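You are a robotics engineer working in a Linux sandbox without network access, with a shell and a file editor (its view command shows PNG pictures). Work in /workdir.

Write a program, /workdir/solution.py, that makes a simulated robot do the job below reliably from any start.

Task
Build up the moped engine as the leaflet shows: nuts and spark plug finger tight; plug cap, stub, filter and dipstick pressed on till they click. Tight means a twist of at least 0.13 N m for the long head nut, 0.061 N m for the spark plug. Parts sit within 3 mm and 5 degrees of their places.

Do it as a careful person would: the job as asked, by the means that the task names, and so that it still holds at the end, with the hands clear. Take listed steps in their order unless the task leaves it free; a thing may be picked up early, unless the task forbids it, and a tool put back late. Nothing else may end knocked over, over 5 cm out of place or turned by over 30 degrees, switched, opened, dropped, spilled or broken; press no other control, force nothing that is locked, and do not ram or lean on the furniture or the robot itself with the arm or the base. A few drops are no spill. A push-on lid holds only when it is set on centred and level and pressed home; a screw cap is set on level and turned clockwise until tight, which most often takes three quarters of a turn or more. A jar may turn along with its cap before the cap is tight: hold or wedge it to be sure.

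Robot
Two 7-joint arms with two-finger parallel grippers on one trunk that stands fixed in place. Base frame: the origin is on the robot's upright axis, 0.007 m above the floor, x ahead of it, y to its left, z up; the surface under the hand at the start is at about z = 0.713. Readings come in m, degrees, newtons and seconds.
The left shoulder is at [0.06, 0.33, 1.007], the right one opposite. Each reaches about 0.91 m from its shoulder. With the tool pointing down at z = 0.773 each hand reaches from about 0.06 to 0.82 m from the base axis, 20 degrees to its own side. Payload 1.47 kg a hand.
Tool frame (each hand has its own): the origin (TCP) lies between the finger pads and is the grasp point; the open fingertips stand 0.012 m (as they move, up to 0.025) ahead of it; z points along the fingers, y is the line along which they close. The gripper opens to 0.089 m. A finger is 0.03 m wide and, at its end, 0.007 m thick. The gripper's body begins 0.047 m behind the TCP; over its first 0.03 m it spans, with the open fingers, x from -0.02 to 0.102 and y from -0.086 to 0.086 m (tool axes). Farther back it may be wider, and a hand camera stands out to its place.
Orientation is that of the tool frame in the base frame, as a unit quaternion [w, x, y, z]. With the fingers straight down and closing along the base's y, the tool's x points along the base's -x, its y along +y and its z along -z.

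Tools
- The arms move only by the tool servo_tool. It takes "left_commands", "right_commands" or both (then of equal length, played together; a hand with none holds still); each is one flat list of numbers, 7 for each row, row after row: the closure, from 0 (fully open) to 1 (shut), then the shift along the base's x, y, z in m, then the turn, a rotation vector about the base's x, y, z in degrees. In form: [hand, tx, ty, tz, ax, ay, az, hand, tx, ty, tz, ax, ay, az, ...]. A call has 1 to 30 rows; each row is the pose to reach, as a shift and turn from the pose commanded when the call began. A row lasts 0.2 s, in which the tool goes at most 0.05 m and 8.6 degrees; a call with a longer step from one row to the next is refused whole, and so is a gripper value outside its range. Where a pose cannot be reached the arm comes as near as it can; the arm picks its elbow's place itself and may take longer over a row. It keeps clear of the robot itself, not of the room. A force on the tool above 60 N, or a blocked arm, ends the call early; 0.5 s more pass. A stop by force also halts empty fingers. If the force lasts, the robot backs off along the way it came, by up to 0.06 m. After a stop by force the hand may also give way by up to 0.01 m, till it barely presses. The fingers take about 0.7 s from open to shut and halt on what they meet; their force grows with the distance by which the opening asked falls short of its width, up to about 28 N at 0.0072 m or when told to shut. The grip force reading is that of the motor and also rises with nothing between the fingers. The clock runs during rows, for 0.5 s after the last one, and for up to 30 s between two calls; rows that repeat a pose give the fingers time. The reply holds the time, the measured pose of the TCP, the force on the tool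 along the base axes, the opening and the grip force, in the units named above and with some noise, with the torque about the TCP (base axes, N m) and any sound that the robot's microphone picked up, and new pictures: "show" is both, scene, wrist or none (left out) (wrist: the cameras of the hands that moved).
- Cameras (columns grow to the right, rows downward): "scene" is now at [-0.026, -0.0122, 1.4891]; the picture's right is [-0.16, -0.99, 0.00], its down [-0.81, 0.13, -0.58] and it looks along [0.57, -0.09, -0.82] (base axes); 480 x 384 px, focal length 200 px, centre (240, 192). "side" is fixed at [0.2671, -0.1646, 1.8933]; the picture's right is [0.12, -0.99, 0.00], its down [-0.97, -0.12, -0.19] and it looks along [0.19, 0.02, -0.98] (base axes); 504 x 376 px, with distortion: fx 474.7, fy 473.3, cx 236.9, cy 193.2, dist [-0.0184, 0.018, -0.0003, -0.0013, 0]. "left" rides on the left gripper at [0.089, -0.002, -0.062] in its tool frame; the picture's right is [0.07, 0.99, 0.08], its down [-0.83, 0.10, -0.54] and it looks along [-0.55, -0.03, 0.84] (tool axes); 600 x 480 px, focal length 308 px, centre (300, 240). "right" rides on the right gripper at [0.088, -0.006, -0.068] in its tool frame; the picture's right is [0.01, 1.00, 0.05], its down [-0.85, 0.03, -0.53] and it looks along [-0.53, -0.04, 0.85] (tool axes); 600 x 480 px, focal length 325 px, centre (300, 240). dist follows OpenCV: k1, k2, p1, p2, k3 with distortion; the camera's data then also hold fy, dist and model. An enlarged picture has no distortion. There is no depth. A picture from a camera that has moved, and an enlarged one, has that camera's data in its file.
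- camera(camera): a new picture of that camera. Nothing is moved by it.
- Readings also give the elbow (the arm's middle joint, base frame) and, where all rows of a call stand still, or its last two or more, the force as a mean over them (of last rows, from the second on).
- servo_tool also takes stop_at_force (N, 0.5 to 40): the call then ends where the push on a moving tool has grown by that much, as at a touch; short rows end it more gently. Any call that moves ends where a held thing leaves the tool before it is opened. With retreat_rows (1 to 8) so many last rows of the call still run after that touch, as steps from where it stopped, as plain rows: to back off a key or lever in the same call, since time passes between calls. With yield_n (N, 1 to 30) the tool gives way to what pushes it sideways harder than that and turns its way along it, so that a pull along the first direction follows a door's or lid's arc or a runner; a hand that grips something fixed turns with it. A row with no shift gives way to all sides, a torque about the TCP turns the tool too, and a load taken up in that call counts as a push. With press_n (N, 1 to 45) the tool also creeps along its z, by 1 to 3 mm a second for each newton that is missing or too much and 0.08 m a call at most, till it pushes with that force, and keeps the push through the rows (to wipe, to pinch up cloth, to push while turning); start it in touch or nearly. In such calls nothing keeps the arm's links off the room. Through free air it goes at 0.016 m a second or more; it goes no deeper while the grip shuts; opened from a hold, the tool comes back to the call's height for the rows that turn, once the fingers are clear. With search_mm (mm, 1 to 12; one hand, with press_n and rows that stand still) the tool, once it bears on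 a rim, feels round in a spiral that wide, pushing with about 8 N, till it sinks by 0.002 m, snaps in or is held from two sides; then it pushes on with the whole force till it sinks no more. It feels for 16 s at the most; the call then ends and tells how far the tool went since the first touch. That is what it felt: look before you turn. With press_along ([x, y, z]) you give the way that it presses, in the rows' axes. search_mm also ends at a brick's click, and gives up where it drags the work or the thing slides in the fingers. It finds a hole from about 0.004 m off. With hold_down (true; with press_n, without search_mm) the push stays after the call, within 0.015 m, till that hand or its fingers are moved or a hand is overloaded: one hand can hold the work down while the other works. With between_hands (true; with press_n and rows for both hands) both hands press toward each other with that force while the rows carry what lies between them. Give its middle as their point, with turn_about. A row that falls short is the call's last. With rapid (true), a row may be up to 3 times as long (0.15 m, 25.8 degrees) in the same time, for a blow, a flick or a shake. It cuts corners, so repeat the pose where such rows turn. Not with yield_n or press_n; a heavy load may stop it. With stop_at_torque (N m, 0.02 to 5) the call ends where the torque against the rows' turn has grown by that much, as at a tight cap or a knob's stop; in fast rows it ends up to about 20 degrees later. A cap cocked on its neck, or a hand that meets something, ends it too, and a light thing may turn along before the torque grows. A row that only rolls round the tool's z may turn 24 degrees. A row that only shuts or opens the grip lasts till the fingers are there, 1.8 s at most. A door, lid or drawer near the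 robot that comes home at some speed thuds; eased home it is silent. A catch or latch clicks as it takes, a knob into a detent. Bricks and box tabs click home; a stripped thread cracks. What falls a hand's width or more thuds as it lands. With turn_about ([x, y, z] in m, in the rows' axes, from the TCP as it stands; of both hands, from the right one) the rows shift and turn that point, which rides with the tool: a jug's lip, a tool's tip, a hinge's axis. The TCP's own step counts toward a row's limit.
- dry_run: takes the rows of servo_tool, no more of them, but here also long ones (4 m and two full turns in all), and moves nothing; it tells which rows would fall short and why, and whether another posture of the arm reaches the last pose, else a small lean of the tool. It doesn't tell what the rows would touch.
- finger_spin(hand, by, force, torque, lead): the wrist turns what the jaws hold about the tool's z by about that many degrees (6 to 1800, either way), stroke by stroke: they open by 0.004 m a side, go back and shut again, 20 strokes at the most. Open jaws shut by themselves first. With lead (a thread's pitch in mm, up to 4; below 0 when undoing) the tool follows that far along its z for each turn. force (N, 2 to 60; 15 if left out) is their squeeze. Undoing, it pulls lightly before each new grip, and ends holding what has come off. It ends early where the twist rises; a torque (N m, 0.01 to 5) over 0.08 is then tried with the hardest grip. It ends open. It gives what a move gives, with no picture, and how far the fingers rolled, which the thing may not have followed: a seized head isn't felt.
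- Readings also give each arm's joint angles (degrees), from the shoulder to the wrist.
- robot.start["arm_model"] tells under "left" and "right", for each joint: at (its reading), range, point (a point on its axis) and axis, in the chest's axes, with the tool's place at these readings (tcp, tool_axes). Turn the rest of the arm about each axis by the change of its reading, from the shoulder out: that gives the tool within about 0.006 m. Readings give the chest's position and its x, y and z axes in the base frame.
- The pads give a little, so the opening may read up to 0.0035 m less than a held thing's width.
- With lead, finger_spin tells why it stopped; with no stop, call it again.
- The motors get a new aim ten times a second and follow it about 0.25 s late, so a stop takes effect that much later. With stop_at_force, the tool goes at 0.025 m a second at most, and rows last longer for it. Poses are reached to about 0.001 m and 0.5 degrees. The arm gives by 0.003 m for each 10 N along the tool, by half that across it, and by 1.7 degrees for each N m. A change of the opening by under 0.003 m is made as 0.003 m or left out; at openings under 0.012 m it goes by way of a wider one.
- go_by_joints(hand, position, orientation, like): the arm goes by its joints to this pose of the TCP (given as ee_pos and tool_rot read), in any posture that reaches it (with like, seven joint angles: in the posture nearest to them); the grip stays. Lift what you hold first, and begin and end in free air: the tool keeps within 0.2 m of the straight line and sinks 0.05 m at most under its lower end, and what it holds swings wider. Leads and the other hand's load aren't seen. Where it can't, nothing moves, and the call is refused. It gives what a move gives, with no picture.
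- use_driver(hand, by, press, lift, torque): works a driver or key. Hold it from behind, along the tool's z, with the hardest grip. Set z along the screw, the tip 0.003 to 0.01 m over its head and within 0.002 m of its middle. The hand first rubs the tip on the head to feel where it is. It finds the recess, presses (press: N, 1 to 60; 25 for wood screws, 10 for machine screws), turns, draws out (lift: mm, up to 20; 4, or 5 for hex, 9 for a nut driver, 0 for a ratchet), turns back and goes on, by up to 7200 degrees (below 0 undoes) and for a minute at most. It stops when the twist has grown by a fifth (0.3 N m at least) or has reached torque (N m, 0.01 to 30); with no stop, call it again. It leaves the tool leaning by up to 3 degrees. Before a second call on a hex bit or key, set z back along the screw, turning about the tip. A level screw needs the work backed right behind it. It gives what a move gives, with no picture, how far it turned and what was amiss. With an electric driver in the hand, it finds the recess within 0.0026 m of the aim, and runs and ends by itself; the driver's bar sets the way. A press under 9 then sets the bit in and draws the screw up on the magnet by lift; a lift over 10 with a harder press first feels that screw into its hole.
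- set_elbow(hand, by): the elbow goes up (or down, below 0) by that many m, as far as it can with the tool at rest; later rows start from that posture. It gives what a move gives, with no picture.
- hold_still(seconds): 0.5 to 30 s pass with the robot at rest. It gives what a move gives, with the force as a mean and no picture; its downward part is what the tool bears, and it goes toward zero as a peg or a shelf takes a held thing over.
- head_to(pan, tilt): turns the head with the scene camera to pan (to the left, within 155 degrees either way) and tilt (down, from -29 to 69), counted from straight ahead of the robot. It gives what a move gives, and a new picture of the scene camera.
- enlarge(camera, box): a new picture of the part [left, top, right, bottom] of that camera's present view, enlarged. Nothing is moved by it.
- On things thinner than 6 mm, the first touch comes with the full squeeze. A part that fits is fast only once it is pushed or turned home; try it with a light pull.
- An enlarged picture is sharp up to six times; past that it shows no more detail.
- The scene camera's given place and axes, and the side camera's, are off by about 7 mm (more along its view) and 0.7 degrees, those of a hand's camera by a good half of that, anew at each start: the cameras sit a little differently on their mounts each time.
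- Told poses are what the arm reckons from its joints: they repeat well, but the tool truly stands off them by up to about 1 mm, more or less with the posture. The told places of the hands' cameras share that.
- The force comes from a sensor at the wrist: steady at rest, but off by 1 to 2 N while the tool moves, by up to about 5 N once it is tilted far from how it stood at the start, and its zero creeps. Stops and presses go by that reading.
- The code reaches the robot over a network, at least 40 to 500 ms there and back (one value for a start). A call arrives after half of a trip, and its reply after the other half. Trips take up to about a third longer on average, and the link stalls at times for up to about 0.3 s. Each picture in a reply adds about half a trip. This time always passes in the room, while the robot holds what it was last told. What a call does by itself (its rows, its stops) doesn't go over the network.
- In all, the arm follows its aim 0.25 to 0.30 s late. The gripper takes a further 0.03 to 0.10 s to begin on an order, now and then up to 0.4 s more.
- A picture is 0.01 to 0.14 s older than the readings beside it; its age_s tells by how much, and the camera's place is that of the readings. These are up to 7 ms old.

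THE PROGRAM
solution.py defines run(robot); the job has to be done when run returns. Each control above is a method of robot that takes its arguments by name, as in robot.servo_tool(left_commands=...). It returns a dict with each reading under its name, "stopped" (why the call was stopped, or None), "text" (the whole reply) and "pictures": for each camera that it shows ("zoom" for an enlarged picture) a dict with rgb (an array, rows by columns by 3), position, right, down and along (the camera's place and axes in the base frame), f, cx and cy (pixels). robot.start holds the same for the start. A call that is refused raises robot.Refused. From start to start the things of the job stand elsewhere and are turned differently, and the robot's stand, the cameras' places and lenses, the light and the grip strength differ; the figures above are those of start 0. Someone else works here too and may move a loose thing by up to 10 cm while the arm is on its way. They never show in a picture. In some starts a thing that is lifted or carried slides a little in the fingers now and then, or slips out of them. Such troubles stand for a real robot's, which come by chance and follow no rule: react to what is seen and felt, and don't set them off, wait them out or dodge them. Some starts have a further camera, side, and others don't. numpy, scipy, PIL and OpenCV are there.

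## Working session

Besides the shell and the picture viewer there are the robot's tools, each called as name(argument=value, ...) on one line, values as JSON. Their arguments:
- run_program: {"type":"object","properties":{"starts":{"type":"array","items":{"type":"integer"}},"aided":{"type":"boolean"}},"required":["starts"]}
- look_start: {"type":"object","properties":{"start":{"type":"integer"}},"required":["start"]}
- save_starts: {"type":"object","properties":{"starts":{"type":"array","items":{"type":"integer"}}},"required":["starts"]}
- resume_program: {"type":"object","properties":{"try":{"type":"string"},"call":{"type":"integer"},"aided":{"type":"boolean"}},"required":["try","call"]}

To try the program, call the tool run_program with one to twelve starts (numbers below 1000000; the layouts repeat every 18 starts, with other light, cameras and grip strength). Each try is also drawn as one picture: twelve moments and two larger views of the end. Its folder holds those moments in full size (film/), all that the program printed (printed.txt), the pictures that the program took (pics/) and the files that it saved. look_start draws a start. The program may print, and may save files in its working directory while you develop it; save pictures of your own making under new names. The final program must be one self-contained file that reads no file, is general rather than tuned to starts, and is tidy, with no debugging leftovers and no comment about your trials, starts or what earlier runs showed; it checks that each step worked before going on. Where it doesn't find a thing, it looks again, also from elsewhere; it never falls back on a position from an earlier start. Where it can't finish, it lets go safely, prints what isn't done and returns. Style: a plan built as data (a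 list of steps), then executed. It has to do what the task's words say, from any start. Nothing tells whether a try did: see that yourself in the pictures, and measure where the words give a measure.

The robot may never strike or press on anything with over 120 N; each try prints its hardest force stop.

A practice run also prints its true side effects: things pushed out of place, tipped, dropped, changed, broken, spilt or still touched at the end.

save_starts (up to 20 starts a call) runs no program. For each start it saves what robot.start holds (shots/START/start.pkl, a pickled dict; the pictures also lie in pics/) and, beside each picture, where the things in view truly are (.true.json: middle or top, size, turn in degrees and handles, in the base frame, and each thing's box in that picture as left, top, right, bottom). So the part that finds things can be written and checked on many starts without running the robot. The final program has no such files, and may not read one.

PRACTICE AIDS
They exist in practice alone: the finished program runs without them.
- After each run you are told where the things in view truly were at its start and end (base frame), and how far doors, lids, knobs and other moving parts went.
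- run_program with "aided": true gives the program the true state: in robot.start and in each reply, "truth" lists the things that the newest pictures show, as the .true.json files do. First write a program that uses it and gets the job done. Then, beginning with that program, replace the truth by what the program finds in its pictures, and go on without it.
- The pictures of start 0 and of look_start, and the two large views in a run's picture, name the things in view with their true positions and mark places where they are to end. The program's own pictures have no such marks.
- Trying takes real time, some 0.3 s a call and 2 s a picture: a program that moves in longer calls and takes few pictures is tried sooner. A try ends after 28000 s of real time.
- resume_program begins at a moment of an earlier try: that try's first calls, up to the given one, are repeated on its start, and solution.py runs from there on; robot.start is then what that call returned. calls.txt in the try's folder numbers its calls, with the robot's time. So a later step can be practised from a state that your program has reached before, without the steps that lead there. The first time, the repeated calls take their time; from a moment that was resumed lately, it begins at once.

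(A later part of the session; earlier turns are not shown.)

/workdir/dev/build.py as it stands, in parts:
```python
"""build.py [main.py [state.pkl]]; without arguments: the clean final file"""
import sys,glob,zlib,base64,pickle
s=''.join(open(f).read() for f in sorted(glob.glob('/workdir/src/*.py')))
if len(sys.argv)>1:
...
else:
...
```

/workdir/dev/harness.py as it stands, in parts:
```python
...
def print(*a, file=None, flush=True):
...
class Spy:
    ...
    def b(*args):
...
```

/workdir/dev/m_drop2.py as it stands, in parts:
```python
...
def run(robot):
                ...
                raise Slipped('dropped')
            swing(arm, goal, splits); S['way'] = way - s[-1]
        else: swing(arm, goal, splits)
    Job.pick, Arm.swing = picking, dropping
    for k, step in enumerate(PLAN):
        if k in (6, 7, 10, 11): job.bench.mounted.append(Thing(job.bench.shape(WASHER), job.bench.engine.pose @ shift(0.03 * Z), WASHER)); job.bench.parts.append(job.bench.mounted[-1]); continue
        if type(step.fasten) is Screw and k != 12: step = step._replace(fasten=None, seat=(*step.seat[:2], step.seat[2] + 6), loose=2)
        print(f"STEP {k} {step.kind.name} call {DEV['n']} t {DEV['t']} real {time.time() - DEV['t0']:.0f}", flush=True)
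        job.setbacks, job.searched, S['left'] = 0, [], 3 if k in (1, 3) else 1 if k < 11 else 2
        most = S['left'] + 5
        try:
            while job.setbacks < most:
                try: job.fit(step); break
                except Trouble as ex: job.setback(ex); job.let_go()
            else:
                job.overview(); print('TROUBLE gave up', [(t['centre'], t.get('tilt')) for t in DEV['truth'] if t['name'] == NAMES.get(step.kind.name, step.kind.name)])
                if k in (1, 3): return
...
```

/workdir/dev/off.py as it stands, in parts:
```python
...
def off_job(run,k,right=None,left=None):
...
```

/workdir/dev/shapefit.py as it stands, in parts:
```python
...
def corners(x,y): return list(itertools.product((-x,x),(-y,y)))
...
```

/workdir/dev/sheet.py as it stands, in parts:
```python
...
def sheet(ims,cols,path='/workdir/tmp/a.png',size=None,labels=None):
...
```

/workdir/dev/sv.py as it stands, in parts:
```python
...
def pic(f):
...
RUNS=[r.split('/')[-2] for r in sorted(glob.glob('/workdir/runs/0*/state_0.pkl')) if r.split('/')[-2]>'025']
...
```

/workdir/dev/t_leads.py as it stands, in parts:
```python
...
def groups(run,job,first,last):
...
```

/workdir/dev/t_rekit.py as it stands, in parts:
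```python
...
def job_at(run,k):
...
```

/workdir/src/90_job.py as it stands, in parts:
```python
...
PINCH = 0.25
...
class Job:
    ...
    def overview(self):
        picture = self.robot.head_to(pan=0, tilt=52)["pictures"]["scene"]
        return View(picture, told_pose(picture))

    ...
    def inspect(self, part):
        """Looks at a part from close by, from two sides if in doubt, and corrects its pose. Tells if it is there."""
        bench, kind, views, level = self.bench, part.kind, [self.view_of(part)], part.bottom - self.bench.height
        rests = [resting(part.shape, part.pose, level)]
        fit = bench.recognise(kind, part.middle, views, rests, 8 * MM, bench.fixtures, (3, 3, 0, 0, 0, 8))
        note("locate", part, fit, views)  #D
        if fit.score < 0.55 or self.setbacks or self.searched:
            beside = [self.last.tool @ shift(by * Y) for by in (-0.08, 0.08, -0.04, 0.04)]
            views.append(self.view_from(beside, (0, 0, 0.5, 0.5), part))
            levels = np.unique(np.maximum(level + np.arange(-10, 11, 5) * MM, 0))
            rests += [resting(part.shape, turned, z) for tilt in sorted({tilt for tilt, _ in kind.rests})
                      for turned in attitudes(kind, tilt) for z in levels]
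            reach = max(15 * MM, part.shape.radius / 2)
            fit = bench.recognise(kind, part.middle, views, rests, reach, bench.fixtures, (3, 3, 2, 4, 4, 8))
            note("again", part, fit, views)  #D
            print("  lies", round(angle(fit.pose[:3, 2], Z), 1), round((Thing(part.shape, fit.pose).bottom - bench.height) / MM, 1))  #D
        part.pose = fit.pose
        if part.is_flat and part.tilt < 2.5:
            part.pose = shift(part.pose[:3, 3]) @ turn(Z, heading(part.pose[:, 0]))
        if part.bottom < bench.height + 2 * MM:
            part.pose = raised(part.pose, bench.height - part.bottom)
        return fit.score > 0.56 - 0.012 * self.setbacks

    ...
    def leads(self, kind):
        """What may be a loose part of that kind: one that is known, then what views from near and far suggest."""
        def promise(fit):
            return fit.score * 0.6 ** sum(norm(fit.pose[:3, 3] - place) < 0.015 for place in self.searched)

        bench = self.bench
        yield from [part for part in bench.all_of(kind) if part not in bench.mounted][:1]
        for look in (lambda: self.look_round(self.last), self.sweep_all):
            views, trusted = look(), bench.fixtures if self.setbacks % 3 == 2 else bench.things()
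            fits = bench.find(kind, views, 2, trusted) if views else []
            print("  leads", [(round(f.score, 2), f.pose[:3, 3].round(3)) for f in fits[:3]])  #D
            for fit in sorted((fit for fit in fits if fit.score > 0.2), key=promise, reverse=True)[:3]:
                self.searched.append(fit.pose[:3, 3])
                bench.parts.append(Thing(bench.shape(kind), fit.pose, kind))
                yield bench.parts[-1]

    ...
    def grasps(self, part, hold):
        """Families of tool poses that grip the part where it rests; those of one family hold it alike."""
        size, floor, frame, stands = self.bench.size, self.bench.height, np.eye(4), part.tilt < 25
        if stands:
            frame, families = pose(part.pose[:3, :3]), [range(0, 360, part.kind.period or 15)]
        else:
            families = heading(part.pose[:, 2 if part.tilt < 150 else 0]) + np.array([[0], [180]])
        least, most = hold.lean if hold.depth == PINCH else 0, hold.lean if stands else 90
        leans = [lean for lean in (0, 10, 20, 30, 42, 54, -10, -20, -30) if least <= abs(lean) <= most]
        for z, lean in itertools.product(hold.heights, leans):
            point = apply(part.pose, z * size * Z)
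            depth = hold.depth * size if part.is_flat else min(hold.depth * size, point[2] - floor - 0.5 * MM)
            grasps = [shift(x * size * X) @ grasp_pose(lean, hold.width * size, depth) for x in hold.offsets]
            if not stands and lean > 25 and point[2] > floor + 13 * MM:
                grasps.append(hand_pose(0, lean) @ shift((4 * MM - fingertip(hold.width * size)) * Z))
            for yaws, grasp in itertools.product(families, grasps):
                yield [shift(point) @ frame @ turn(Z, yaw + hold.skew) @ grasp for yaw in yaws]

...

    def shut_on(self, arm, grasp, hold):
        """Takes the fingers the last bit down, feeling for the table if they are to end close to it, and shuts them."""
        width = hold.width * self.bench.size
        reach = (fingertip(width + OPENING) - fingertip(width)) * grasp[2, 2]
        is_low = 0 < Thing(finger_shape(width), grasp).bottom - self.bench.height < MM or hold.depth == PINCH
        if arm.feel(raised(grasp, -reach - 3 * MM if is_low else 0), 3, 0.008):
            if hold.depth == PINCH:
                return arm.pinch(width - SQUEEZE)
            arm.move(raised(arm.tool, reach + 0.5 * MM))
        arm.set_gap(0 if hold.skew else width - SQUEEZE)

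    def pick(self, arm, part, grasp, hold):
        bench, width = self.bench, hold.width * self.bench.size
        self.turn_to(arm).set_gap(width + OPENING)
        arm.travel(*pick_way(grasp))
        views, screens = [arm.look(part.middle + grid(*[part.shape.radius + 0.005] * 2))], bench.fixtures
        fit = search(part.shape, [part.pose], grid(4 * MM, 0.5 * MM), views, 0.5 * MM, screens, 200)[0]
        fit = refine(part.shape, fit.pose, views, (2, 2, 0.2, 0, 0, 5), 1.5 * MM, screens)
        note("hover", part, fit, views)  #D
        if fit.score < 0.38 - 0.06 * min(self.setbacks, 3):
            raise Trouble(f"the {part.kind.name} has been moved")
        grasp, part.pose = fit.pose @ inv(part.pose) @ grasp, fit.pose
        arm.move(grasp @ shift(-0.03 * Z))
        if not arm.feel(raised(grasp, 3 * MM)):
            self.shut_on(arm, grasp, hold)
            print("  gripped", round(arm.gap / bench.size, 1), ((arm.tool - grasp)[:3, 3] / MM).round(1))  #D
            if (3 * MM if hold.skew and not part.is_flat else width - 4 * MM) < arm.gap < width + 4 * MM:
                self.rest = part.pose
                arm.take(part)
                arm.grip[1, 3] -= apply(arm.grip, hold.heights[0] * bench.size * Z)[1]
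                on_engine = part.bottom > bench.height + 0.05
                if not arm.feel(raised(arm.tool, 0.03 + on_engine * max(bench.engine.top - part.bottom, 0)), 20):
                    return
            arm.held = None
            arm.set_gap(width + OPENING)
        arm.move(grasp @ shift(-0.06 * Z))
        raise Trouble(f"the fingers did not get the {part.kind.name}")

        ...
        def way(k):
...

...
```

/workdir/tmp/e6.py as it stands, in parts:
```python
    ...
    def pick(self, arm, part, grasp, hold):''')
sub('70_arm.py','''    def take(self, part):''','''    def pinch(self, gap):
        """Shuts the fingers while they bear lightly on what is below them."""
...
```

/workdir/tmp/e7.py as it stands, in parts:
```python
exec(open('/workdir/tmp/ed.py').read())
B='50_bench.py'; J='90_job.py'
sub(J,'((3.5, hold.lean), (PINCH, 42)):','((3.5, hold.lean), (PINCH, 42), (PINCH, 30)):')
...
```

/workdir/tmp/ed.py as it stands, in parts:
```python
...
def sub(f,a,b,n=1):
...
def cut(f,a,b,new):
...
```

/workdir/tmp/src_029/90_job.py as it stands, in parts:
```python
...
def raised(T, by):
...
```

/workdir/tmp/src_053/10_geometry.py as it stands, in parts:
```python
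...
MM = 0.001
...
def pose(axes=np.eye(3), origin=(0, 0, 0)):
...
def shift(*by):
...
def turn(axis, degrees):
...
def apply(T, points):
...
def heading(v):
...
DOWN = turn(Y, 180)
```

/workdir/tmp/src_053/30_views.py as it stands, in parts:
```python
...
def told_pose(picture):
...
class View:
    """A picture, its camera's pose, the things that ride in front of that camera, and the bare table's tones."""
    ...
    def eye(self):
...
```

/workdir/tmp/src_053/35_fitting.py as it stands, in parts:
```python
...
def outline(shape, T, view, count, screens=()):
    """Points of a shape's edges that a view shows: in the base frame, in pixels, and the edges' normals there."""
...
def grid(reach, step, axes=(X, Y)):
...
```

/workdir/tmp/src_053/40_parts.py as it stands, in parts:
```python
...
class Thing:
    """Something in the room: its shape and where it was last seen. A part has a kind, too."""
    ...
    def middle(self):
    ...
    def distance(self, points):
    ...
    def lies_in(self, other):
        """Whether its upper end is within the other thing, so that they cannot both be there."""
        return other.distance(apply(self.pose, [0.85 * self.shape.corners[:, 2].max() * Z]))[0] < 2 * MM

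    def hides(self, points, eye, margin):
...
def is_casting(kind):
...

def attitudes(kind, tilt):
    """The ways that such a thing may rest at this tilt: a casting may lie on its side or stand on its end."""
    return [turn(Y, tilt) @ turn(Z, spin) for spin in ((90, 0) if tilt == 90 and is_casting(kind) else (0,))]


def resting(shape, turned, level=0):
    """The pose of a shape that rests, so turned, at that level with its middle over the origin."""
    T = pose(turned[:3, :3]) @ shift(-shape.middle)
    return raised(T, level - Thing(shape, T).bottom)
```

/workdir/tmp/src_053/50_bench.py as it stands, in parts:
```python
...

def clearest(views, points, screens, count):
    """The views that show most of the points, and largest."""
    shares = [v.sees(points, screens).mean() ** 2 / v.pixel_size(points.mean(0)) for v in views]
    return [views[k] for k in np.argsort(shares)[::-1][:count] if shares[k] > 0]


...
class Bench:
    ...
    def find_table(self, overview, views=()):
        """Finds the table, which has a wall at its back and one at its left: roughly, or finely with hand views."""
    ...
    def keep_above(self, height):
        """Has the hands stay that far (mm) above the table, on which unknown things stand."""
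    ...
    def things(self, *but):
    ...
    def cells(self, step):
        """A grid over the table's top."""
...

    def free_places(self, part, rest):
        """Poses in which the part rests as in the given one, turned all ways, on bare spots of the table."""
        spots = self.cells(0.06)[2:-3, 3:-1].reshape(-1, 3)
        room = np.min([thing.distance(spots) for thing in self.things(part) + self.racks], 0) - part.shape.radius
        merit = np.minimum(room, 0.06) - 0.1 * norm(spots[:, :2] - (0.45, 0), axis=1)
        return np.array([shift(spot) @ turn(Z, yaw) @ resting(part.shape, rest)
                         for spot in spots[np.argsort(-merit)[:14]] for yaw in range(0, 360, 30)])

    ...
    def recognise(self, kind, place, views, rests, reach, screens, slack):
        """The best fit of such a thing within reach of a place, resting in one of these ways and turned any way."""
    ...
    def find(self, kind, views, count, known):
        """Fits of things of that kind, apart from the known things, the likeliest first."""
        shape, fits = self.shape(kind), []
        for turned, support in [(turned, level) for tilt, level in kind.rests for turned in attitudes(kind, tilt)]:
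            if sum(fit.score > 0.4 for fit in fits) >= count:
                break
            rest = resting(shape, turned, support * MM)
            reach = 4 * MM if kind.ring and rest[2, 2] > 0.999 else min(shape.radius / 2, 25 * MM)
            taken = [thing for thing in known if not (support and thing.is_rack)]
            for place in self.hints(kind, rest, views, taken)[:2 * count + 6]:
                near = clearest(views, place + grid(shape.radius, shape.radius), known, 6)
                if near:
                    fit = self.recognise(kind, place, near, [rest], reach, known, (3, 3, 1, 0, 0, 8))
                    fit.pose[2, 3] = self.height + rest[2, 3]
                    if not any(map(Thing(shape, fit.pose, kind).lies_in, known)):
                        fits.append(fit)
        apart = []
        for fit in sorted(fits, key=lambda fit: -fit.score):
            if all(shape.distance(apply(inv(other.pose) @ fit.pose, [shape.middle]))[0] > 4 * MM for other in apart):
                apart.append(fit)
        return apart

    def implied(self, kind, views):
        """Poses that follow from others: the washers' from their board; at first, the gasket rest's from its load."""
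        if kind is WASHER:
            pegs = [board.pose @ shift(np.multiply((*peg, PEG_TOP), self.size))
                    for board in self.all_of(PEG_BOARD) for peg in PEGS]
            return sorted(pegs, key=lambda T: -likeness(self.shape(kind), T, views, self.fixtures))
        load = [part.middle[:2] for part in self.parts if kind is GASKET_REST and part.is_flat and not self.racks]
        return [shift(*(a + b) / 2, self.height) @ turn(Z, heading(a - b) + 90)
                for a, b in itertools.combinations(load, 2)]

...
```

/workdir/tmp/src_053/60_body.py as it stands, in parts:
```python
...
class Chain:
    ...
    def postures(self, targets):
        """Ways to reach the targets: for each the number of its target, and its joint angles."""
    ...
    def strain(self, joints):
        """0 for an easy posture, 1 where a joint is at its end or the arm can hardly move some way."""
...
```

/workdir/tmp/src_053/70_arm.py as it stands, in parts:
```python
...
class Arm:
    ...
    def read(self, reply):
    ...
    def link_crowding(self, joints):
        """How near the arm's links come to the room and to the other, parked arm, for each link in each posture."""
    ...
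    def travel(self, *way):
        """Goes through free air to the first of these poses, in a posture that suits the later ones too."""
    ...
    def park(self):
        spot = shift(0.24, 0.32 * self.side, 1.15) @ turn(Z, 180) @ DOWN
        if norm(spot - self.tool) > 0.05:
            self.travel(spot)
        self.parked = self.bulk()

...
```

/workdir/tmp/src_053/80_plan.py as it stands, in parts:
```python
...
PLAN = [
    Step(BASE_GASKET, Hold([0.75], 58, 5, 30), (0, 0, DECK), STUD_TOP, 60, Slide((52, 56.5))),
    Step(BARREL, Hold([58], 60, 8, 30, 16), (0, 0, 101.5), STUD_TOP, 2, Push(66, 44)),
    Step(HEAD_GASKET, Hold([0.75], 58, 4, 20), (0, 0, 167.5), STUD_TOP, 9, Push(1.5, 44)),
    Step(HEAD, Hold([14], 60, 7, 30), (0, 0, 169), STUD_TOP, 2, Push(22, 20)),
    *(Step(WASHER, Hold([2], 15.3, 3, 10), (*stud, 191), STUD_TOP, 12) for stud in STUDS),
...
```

```bash
cd /workdir && cat > tmp/t7.py <<'EOF'
exec(open('/workdir/dev/sv.py').read())
class R: start=pickle.load(open('/workdir/shots/124/start.pkl','rb'))
job=Job(R()); b=job.bench; p=pic('/workdir/runs/054_start124/pics/003_scene.json'); v=View(p,told_pose(p)); b.find_table(v); b.keep_above(220)
print(b.table.pose[:3,3],heading(b.table.pose[:,0]),b.table_score)
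for r in RUNS:
    if int(r.split('start')[1])%18==16: t=off_job(r,0).bench.table.pose; print(r,t[:3,3],heading(t[:,0]))
a=job.arms[1]; print('now',a.joints,a.link_crowding(a.joints[None]).round(2))
for y in (.32,.26,.2):
    spot=shift(0.24,y,1.15)@turn(Z,180)@DOWN; i,J=a.chain.postures(spot[None]); print(y,a.postures([[spot]])); 
    k=a.link_crowding(J).max(1).argmin(); print(J[k].round(),a.link_crowding(J)[k].round(2),a.chain.strain(J)[k])
job=off_job('054_start126',11); print([(t.kind.name,t.middle.round(3)) for t in job.bench.racks])
EOF
OMP_NUM_THREADS=1 python tmp/t7.py; sed -n 58,137p src/60_body.py
```

```text
[ 0.6248 -0.0571  0.7283] 5.60151506482501 0.6211286951127561
025_start34 [ 0.6337 -0.0289  0.7269] 5.155401324861015
038_start106 [ 0.6354 -0.0351  0.7291] 5.1929193968798835
now [  56.6  -17.7  -17.4  111.5   -5.4   85.4 -139.5] [[0.   0.05 0.42 0.12 0.87 0.56 0.   0.   0.   0.   0.   0.   0.   0.  ]]
0.32 (array([[ 73.2696, -66.1408, -22.    , 123.8247, -22.9748, 118.6401,  52.5191]]), array([inf]))
[-67. -66.  22. 124.  23. 119. -46.] [0.   0.   0.19 0.84 0.43 0.91 0.27 0.   0.   0.   0.   0.   0.   0.  ] 0.0
0.26 (array([[-39.5761, -61.2757,  22.    , 123.7003,  21.1029, 114.1951, -19.585 ]]), array([0.145]))
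[-40. -61.  22. 124.  21. 114. -20.] [0. 0. 0. 0. 0. 0. 0. 0. 0. 0. 0. 0. 0. 0.] 0.0
0.2 (array([[-13.7448, -53.2368,  22.    , 122.3045,  18.3821, 107.9397,   5.7078]]), array([0.1592]))
[-14. -53.  22. 122.  18. 108.   6.] [0. 0. 0. 0. 0. 0. 0. 0. 0. 0. 0. 0. 0. 0.] 0.0
[('gasket rest', array([0.371, 0.16 , 0.722])), ('peg board', array([ 0.355, -0.421,  0.722])), ('drilled block', array([ 0.475, -0.375,  0.722])), ('wooden cube', array([ 0.634, -0.497,  0.732]))]
    # Balls round the links: the joint that each is counted from, its offsets along joint axes, and its radius (mm).
    LINKS = [(0, {2: 80, 1: 60}, 60), (0, {2: 160, 1: 15}, 62), (0, {2: 230}, 58), (3, {}, 58), (3, {3: -65}, 58),
             (4, {4: -320, 3: -65}, 55), (4, {4: -260, 3: -40}, 55), (4, {4: -200, 3: -15}, 55),
             (4, {4: -140, 5: -20}, 55), (4, {4: -80, 5: -70}, 48), (4, {5: -65}, 55), (4, {}, 55),
             (6, {6: -90}, 52), (6, {6: -30}, 58)]

    # The elbow's angle at which the hand comes to the shoulder.
    FOLDED = 165

    def __init__(self, model, chest):
        self.at = np.array(model["at"])
        self.low, self.high = np.array(model["range"]).T
        self.high[3] = min(self.high[3], self.FOLDED)
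        self.points, self.axes = apply(chest, model["point"]), unit(model["axis"]) @ chest[:3, :3].T
        self.tool = chest @ pose(Rotation.from_matrix(np.transpose(model["tool_axes"])).as_matrix(), model["tcp"])
        self.shoulder, self.sense = self.points[0], np.sign(self.axes[0, 2])

    def forward(self, joints):
        """The tool's poses, and the joints' points and axes."""
        T = np.tile(np.eye(4), (len(joints), 1, 1))
        points, axes = [], []
        for point, axis, by in zip(self.points, self.axes, np.radians(joints - self.at).T[:, :, None, None]):
            points.append(T[:, :3, :3] @ point + T[:, :3, 3])
            axes.append(T[:, :3, :3] @ axis)
            cross = np.cross(np.eye(3), axis)
            T[:, :3, :3] = T[:, :3, :3] @ (np.eye(3) + np.sin(by) * cross + (1 - np.cos(by)) * (cross @ cross))
            T[:, :3, 3] = points[-1] - T[:, :3, :3] @ point
        return T @ self.tool, np.stack(points, 1), np.stack(axes, 1)

    def rates(self, joints):
        T, points, axes = self.forward(joints)
        return T, np.concatenate([np.cross(axes, T[:, None, :3, 3] - points), 0.25 * axes], 2)

    def solve(self, targets, joints, swivel=1.0, rounds=30):
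        """Joint angles near the given ones that reach the targets, and whether they do."""
        joints, busy = np.array(joints, float), np.arange(len(joints))
        for _ in range(rounds):
            T, rates = self.rates(joints[busy])
            error = np.c_[targets[busy, :3, 3] - T[:, :3, 3], 0.25 * np.radians(turn_between(T, targets[busy]))]
            rates[:, 2] *= swivel
            step = rates @ np.linalg.solve(rates.transpose(0, 2, 1) @ rates + 1e-4 * np.eye(6), error[..., None])
            step = np.degrees(step[..., 0])
            joints[busy] += step / np.maximum(1, abs(step[:, :6]).max(1, keepdims=True) / 20)
            joints[:, :6] = joints.clip(self.low + 4, self.high - 4)[:, :6]
            busy = busy[norm(error, axis=1) > 0.3 * MM]
            if not len(busy):
                break
        return joints, ~np.isin(np.arange(len(joints)), busy)

    def postures(self, targets):
        """Ways to reach the targets: for each the number of its target, and its joint angles."""
        wrists = targets[:, :3, 3] - 0.25 * targets[:, :3, 2] - self.shoulder
        seeds = np.array([(k, self.sense * heading(wrist) - swivel, 10, swivel, 100, roll, bend, 0)
                          for k, wrist in enumerate(wrists) if norm(wrist) < 0.73
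                          for swivel in (0, -22, 22, -50, 50)
                          for roll, bend in ((0, 70), (0, -30), (-100, 60), (100, 60))]).reshape(-1, 8)
        index = seeds[:, 0].astype(int)
        if not len(index):
            return index, seeds[:, 1:]
        joints, reached = self.solve(targets[index], seeds[:, 1:], swivel=0)
        joints[:, 6] = (joints[:, 6] + 180) % 360 - 180
        index, joints = index[reached], joints[reached]
        distinct = np.unique(np.c_[index, joints // 15], axis=0, return_index=True)[1]
        return index[distinct], joints[distinct]

    def strain(self, joints):
        """0 for an easy posture, 1 where a joint is at its end or the arm can hardly move some way."""
        slack = np.minimum(joints - self.low, self.high - joints).min(1)
        agility = np.linalg.svd(self.rates(joints)[1], compute_uv=False)[:, -1]
        return np.maximum(1 - slack / 20, 1 - agility / 0.1).clip(0)

    def links(self, joints):
        _, points, axes = self.forward(joints)
        links = np.zeros((len(joints), len(self.LINKS), 5))
        for k, (joint, offsets, radius) in enumerate(self.LINKS):
            links[:, k, :3] = points[:, joint] + sum(self.sense * by * MM * axes[:, a] for a, by in offsets.items())
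            links[:, k, 3:] = radius * MM, 60 * MM
        return links
```

```bash
cd /workdir && cat src/35_fitting.py | sed -n 1,96p
```

```text
# ---------------------------------------------------------------- fitting shapes to pictures

Fit = namedtuple("Fit", "pose score growth")


def outline(shape, T, view, count, screens=()):
    """Points of a shape's edges that a view shows: in the base frame, in pixels, and the edges' normals there."""
    points, directions = (shape if T[2, 2] > 0.5 else shape.tipped).contour(apply(inv(T), view.eye), count)
    points, directions = apply(T, points), directions @ T[:3, :3].T
    seen = view.sees(points, screens)
    points, pixels = points[seen], view.project(points[seen])
    along = unit(view.project(points + 0.1 * MM * directions[seen]) - pixels)
    return points, pixels, along[:, ::-1] * (1, -1)


def nearest_edges(view, pixels, normals, reach):
    """How far along each normal the picture has an edge (pixels), and how clear that edge is (0 to 1)."""
    step = max(0.6, reach / 12)
    offsets = np.arange(-np.ceil(reach / step) - 2, np.ceil(reach / step) + 3) * step
    across = pixels[:, None] + offsets[:, None] * normals[:, None]
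    aside = np.linspace(-3, 3, 5)[:, None, None, None] * (normals[:, None, ::-1] * (1, -1))
    profile = sample(view.smooth, across + aside).mean(0)
    slope = norm(profile[:, 2:] - profile[:, :-2], axis=2) / (2 * step)
    before, here, after = slope[:, :-2], slope[:, 1:-1], slope[:, 2:]
    clarity = here ** 2 / (here ** 2 + view.grain ** 2)
    merit = clarity * here ** 0.4 * np.exp(-1.5 * (offsets[2:-2] / reach) ** 2) * ((here >= before) & (here > after))
    best = np.arange(len(pixels)), merit.argmax(1)
    vertex = (after - before)[best] / np.maximum(2 * (2 * here - before - after)[best], 1e-9)
    return offsets[2:-2][best[1]] + step * vertex.clip(-1, 1), clarity[best] * (merit[best] > 0)


def doubled(normals):
    return np.c_[normals[:, 0] ** 2 - normals[:, 1] ** 2, 2 * normals[:, 0] * normals[:, 1]]


def agreement(view, pixels, normals):
    """For each point, how well the picture's edges run the way that the normals ask (-1 to 1)."""
    return np.sum(sample(view.edges, pixels) * doubled(normals), 1)


def likeness(shape, T, views, screens=(), count=300):
    """The share of a shape's edges that the views bear out; little counts if most of it is hidden."""
    values = np.concatenate([agreement(v, *outline(shape, T, v, count, screens)[1:]) for v in views])
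    return values.sum() / max(len(values), 50 * len(views))


def refine(shape, T, views, slack, reach=2.5 * MM, screens=(), axes=np.eye(3), growth=0.0, count=300):
    """Moves a shape onto the pictures' edges. Slack is how far it may shift (mm) and turn (degrees) by the axes."""
    spread = np.r_[np.multiply(slack[:3], MM), np.radians(slack[3:]), growth]
    moved, size = np.zeros(7), 1.0
    for window in np.r_[reach, np.geomspace(reach, 0.45 * MM, 6), 0.45 * MM]:
        centre, rows, misses = apply(T, shape.middle), [np.eye(7)], [-moved]
        for view in views:
            points, pixels, normals = outline(shape, T, view, count, screens)
            if len(points) < 3:
                continue
            span = max(window / view.pixel_size(centre), 1.8)
            miss, clarity = nearest_edges(view, pixels, normals, span)
            motions = [*axes.T[:, None], *np.cross(axes.T[:, None], points - centre), points - T[:3, 3]]
            rates = np.array([np.sum((view.project(points + 1e-5 * m) - pixels) * normals, 1) / 1e-5 for m in motions])
            noise = np.hypot(0.8, 0.25 * MM / view.pixel_size(centre))
            weight = np.sqrt(clarity / (1 + (3 * miss / span) ** 2)) / noise
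            rows.append(rates.T * spread * weight[:, None])
            misses.append(miss * weight)
        step = np.linalg.lstsq(np.concatenate(rows), np.concatenate(misses), rcond=None)[0]
        moved += step
        step = step * spread
        size *= 1 + step[6]
        change = pose(Rotation.from_rotvec(axes @ step[3:6]).as_matrix(), axes @ step[:3])
        T = about(centre, change) @ T @ pose(np.eye(3) * (1 + step[6]))
    return Fit(pose(T[:3, :3] / size, T[:3, 3]), likeness(shape, T, views, screens, max(count, 300)), size)


def search(shape, poses, offsets, views, blur, screens=(), count=90):
    """Tries each pose at each offset; returns the poses at their best offsets as fits, the likeliest first."""
    scores, counted = np.zeros((len(poses), len(offsets))), np.zeros(len(poses))
    for view in views:
        field = view.blurred_edges(np.clip(round(2 * np.log2(blur / view.pixel_size(poses[0][:3, 3]))) / 2, -1, 5))
        lens = view.lens
        moves = (offsets @ lens).T.astype(np.float32)
        for k, T in enumerate(poses):
            points, _, normals = outline(shape, T, view, count, screens)
            if len(points):
                u, v, w = (m[:, None] + p for m, p in zip(moves, ((points - view.eye) @ lens).T.astype(np.float32)))
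                found = cv2.remap(field, u / w, v / w, cv2.INTER_NEAREST).reshape(len(offsets), -1)
                scores[k] += found @ doubled(normals).ravel().astype(np.float32)
                counted[k] += len(points)
    scores /= np.maximum(counted, 0.2 * count * len(views))[:, None]
    return [Fit(shift(offsets[scores[k].argmax()]) @ poses[k], scores[k].max(), 1) for k in np.argsort(-scores.max(1))]


def grid(reach, step, axes=(X, Y)):
    line = np.arange(-round(reach / step), round(reach / step) + 1) * step
    return np.array(list(itertools.product(line, repeat=len(axes)))) @ np.array(axes)
```

```bash
cd /workdir && cat > tmp/e8.py <<'EOF'
exec(open('/workdir/tmp/ed.py').read())
B='50_bench.py'; J='90_job.py'
sub('70_arm.py','''        spot = shift(0.24, 0.32 * self.side, 1.15) @ turn(Z, 180) @ DOWN
        if norm(spot - self.tool) > 0.05:
            self.travel(spot)
''','''        ways = [[shift(0.24, y * self.side, 1.15) @ turn(Z, 180) @ DOWN] for y in (0.32, 0.27, 0.22, 0.17)]
        if all(norm(way[0] - self.tool) > 0.05 for way in ways):
            self.travel(*ways[np.argmin(self.postures(ways)[1] + 0.4 * np.arange(4))])
''')
sub(J,'''self.robot.head_to(pan=0, tilt=52)''','''self.robot.head_to(pan=(0, 10, -10)[self.setbacks % 3], tilt=52)''')
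sub('40_parts.py','''        return other.distance(apply(self.pose, [0.85 * self.shape.corners[:, 2].max() * Z]))[0] < 2 * MM
''','''        height = self.shape.corners[:, 2].max()
        return other.distance(apply(self.pose, [0.85 * height * Z]))[0] < min(height / 2, 2 * MM)
''')
cut('40_parts.py','def attitudes(','def resting(','''def attitudes(kind, *tilts):
    """The ways that such a thing may rest, at these tilts or at any: a casting may lie on its side or its end."""
    return [turn(Y, tilt) @ turn(Z, spin) for tilt in tilts or sorted({tilt for tilt, _ in kind.rests})
            for spin in ((90, 0) if tilt == 90 and is_casting(kind) else (0,))]


''')
sub(J,'''            rests += [resting(part.shape, turned, z) for tilt in sorted({tilt for tilt, _ in kind.rests})
                      for turned in attitudes(kind, tilt) for z in levels]
''','''            rests += [resting(part.shape, turned, z) for turned in attitudes(kind) for z in levels]
''')
sub(J,'''        if part.bottom < bench.height + 2 * MM:
            part.pose = raised(part.pose, bench.height - part.bottom)
''','''        support = bench.tops([part.middle])[0, 2]
        if part.bottom < bench.height + 2 * MM:
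            part.pose = raised(part.pose, bench.height - part.bottom)
        elif abs(part.bottom - support) < 2 * MM:
            part.pose = raised(part.pose, support - part.bottom)
''')
sub(J,'''            fits = bench.find(kind, views, 2, trusted) if views else []
''','''            fits = bench.find(kind, views, 2, trusted) if views else []
            if self.setbacks > 1:
                fits += bench.find_on_tops(kind, views, trusted)
''')
sub(B,'''    def implied(self''','''    def find_on_tops(self, kind, views, known):
        """Fits of things of that kind that have come to rest on a rack or on the engine."""
        shape, spots, fits = self.shape(kind), self.tops(self.cells(0.024).reshape(-1, 3)), []
        for spot in spots[spots[:, 2] > self.height + 2 * MM]:
            near = clearest(views, spot + grid(0.01, 0.01) + 8 * MM * Z, known, 4)
            if near:
                rests = [resting(shape, turned, spot[2] - self.height) for turned in attitudes(kind)]
                fits.append(self.recognise(kind, spot, near, rests, 18 * MM, known, (3, 3, 1, 0, 0, 8)))
        return distinct(shape, fits, known)

    def implied(self''')
cut(B,'''                    if not any(map(Thing(shape, fit.pose, kind).lies_in, known)):''','''    def find_on_tops''','''                    fits += distinct(shape, [fit], known)
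        return distinct(shape, fits, known)

''')
sub(B,'''def clearest(''','''def distinct(shape, fits, known):
    """The fits that lie neither in a known thing nor in a better fit, the likeliest first."""
    kept = []
    for fit in sorted(fits, key=lambda fit: -fit.score):
        thing = Thing(shape, fit.pose)
        if not any(map(thing.lies_in, known)) and all(thing.distance([apply(other.pose, shape.middle)]) > 4 * MM
                                                      for other in kept):
            kept.append(fit)
    return kept


def clearest(''')
sub(B,'''    def free_places(self''','''    def tops(self, spots):
        """The spots, let down from above onto the engine, a rack or the table."""
        levels = self.height + np.arange(210, -0.5, -0.5) * self.size
        columns = np.multiply(spots, (1, 1, 0))[:, None] + levels[:, None] * Z
        solid = np.tile(levels == levels[-1], (len(spots), 1))
        for thing in (self.engine, *self.mounted, *self.racks):
            near = norm((spots - thing.middle)[:, :2], axis=1) < thing.shape.radius
            solid[near] |= thing.distance(columns[near].reshape(-1, 3)).reshape(-1, len(levels)) < 0.25 * MM
        return columns[np.arange(len(spots)), solid.argmax(1)]

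    def free_places(self''')
sub(J,'''        size, floor, frame, stands = self.bench.size, self.bench.height, np.eye(4), part.tilt < 25
''','''        size, frame, stands = self.bench.size, np.eye(4), part.tilt < 25
        floor = self.bench.height if stands and not self.setbacks else part.bottom
''')
sub(J,'''.bottom - self.bench.height < MM or hold.depth == PINCH''','''.bottom - part.bottom < MM or hold.depth == PINCH''')
sub(J,'shut_on(self, arm, grasp, hold)','shut_on(self, arm, part, grasp, hold)')
sub(J,'self.shut_on(arm, grasp, hold)','self.shut_on(arm, part, grasp, hold)')
sub(J,'''"""Takes the fingers the last bit down, feeling for the table if they are to end close to it, and shuts them."""''','''"""Takes the fingers the last bit down, feeling for the ground if they end close to it, and shuts them."""''')
EOF
python tmp/e8.py; python dev/build.py; grep -H "gave up" runs/050*/log.txt | cut -c6-200; grep -n "^STEP 11" runs/054_start126/log.txt; cat > tmp/t8.py <<'EOF'
exec(open('/workdir/dev/t_rekit.py').read().split("if __name__=='__main__':\n    ims")[0])
ims=[]
for run,k,first,n in eval(sys.argv[1]):
    job=job_at(run,k); b=job.bench; kind=PLAN[k].kind; shape=b.shape(kind)
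    for views in groups(run,job,first,first+150)[:n]:
        t=time.time(); F=b.find_on_tops(kind,views,b.things())
        print(' ',views[0].name,len(views),round(time.time()-t,1),[f"{f.score:.2f}{f.pose[:3,3].round(3)}" for f in F[:4]],flush=True)
        for f in F[:3]:
          v=clearest(views,apply(f.pose,shape.corners[::9]),b.things(),1)[0]; im=v.rgb.copy()
          P=outline(shape,f.pose,v,900,b.things())[1]
          for u,w in P[::12]: im[int(w),int(u)]=(0,255,0)
          c=P.mean(0).astype(int).clip(50,(550,430)); ims.append(im[c[1]-50:c[1]+50,c[0]-50:c[0]+50])
sheet(ims,6,size=(250,250))
EOF
OMP_NUM_THREADS=1 python tmp/t8.py "[('054_start126',11,$(grep "^STEP 11" runs/054_start126/log.txt | awk '{print $6}'),2)]"
```

```text
2034 lines 105817 bytes
050_start19/log.txt:TROUBLE gave up [([0.197, 0.29, 0.716], 0)]
050_start19/log.txt:TROUBLE gave up []
050_start21/log.txt:TROUBLE gave up [([0.553, 0.381, 0.834], 90)]
050_start23/log.txt:TROUBLE gave up [([0.236, 0.493, 0.718], 0)]
050_start23/log.txt:TROUBLE gave up [([0.288, 0.394, 0.718], 0)]
050_start23/log.txt:TROUBLE gave up [([0.037, -0.387, 0.005], 95)]
050_start23/log.txt:TROUBLE gave up [([0.495, 0.165, 0.916], 0)]
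050_start23/log.txt:TROUBLE gave up []
050_start25/log.txt:TROUBLE gave up [([0.629, -0.303, 0.737], 95)]
050_start25/log.txt:TROUBLE gave up [([0.317, 0.103, 0.019], 90)]
050_start25/log.txt:TROUBLE gave up [([0.458, 0.171, 0.74], 90)]
050_start25/log.txt:TROUBLE gave up [([0.598, -0.489, 0.794], 0)]
050_start26/log.txt:TROUBLE gave up [([0.357, 0.462, 0.929], 0)]
050_start26/log.txt:TROUBLE gave up [([0.605, -0.067, 0.746], 0)]
050_start28/log.txt:TROUBLE gave up [([0.621, 0.125, 0.734], 0)]
232:STEP 11 head nut call 595 t 1541.2 real 1584
  659_right 3 33.8 ['0.53[ 0.635 -0.493  0.757]', '0.46[ 0.49  -0.073  0.794]', '0.38[ 0.564 -0.119  0.807]', '0.36[ 0.48  -0.006  0.718]']
  689_right 19 76.7 ['0.55[ 0.636 -0.467  0.759]', '0.33[ 0.467 -0.007  0.724]', '0.28[ 0.488 -0.102  0.803]', '0.27[0.603 0.001 0.725]']
```

View /workdir/tmp/a.png

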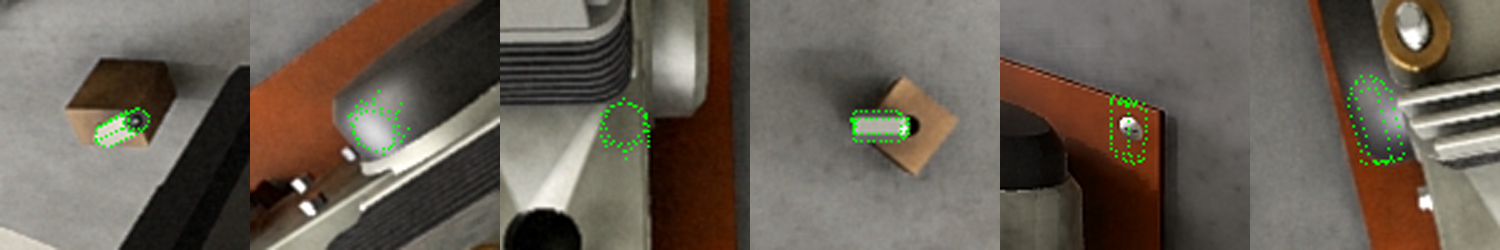

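```bash
cd /workdir && sed -i "s/3 if k in (1, 3) else 1 if k < 11 else 2/2 if k in (1, 3, 8, 9, 14) else 0 if k < 3 else 1/" dev/m_drop2.py && sed -i 's/for y in (.32,.26,.2):/a.swing=lambda j: print("park",j.round()); a.park()\nfor y in ():/' tmp/t7.py && OMP_NUM_THREADS=1 python tmp/t7.py | grep park; python dev/build.py dev/m_drop2.py
```

```text
park [  51.   -7.    3.   95.  -14.  100. -129.]
park [-44. -62.  22. 124.  22. 115. -24.]
```

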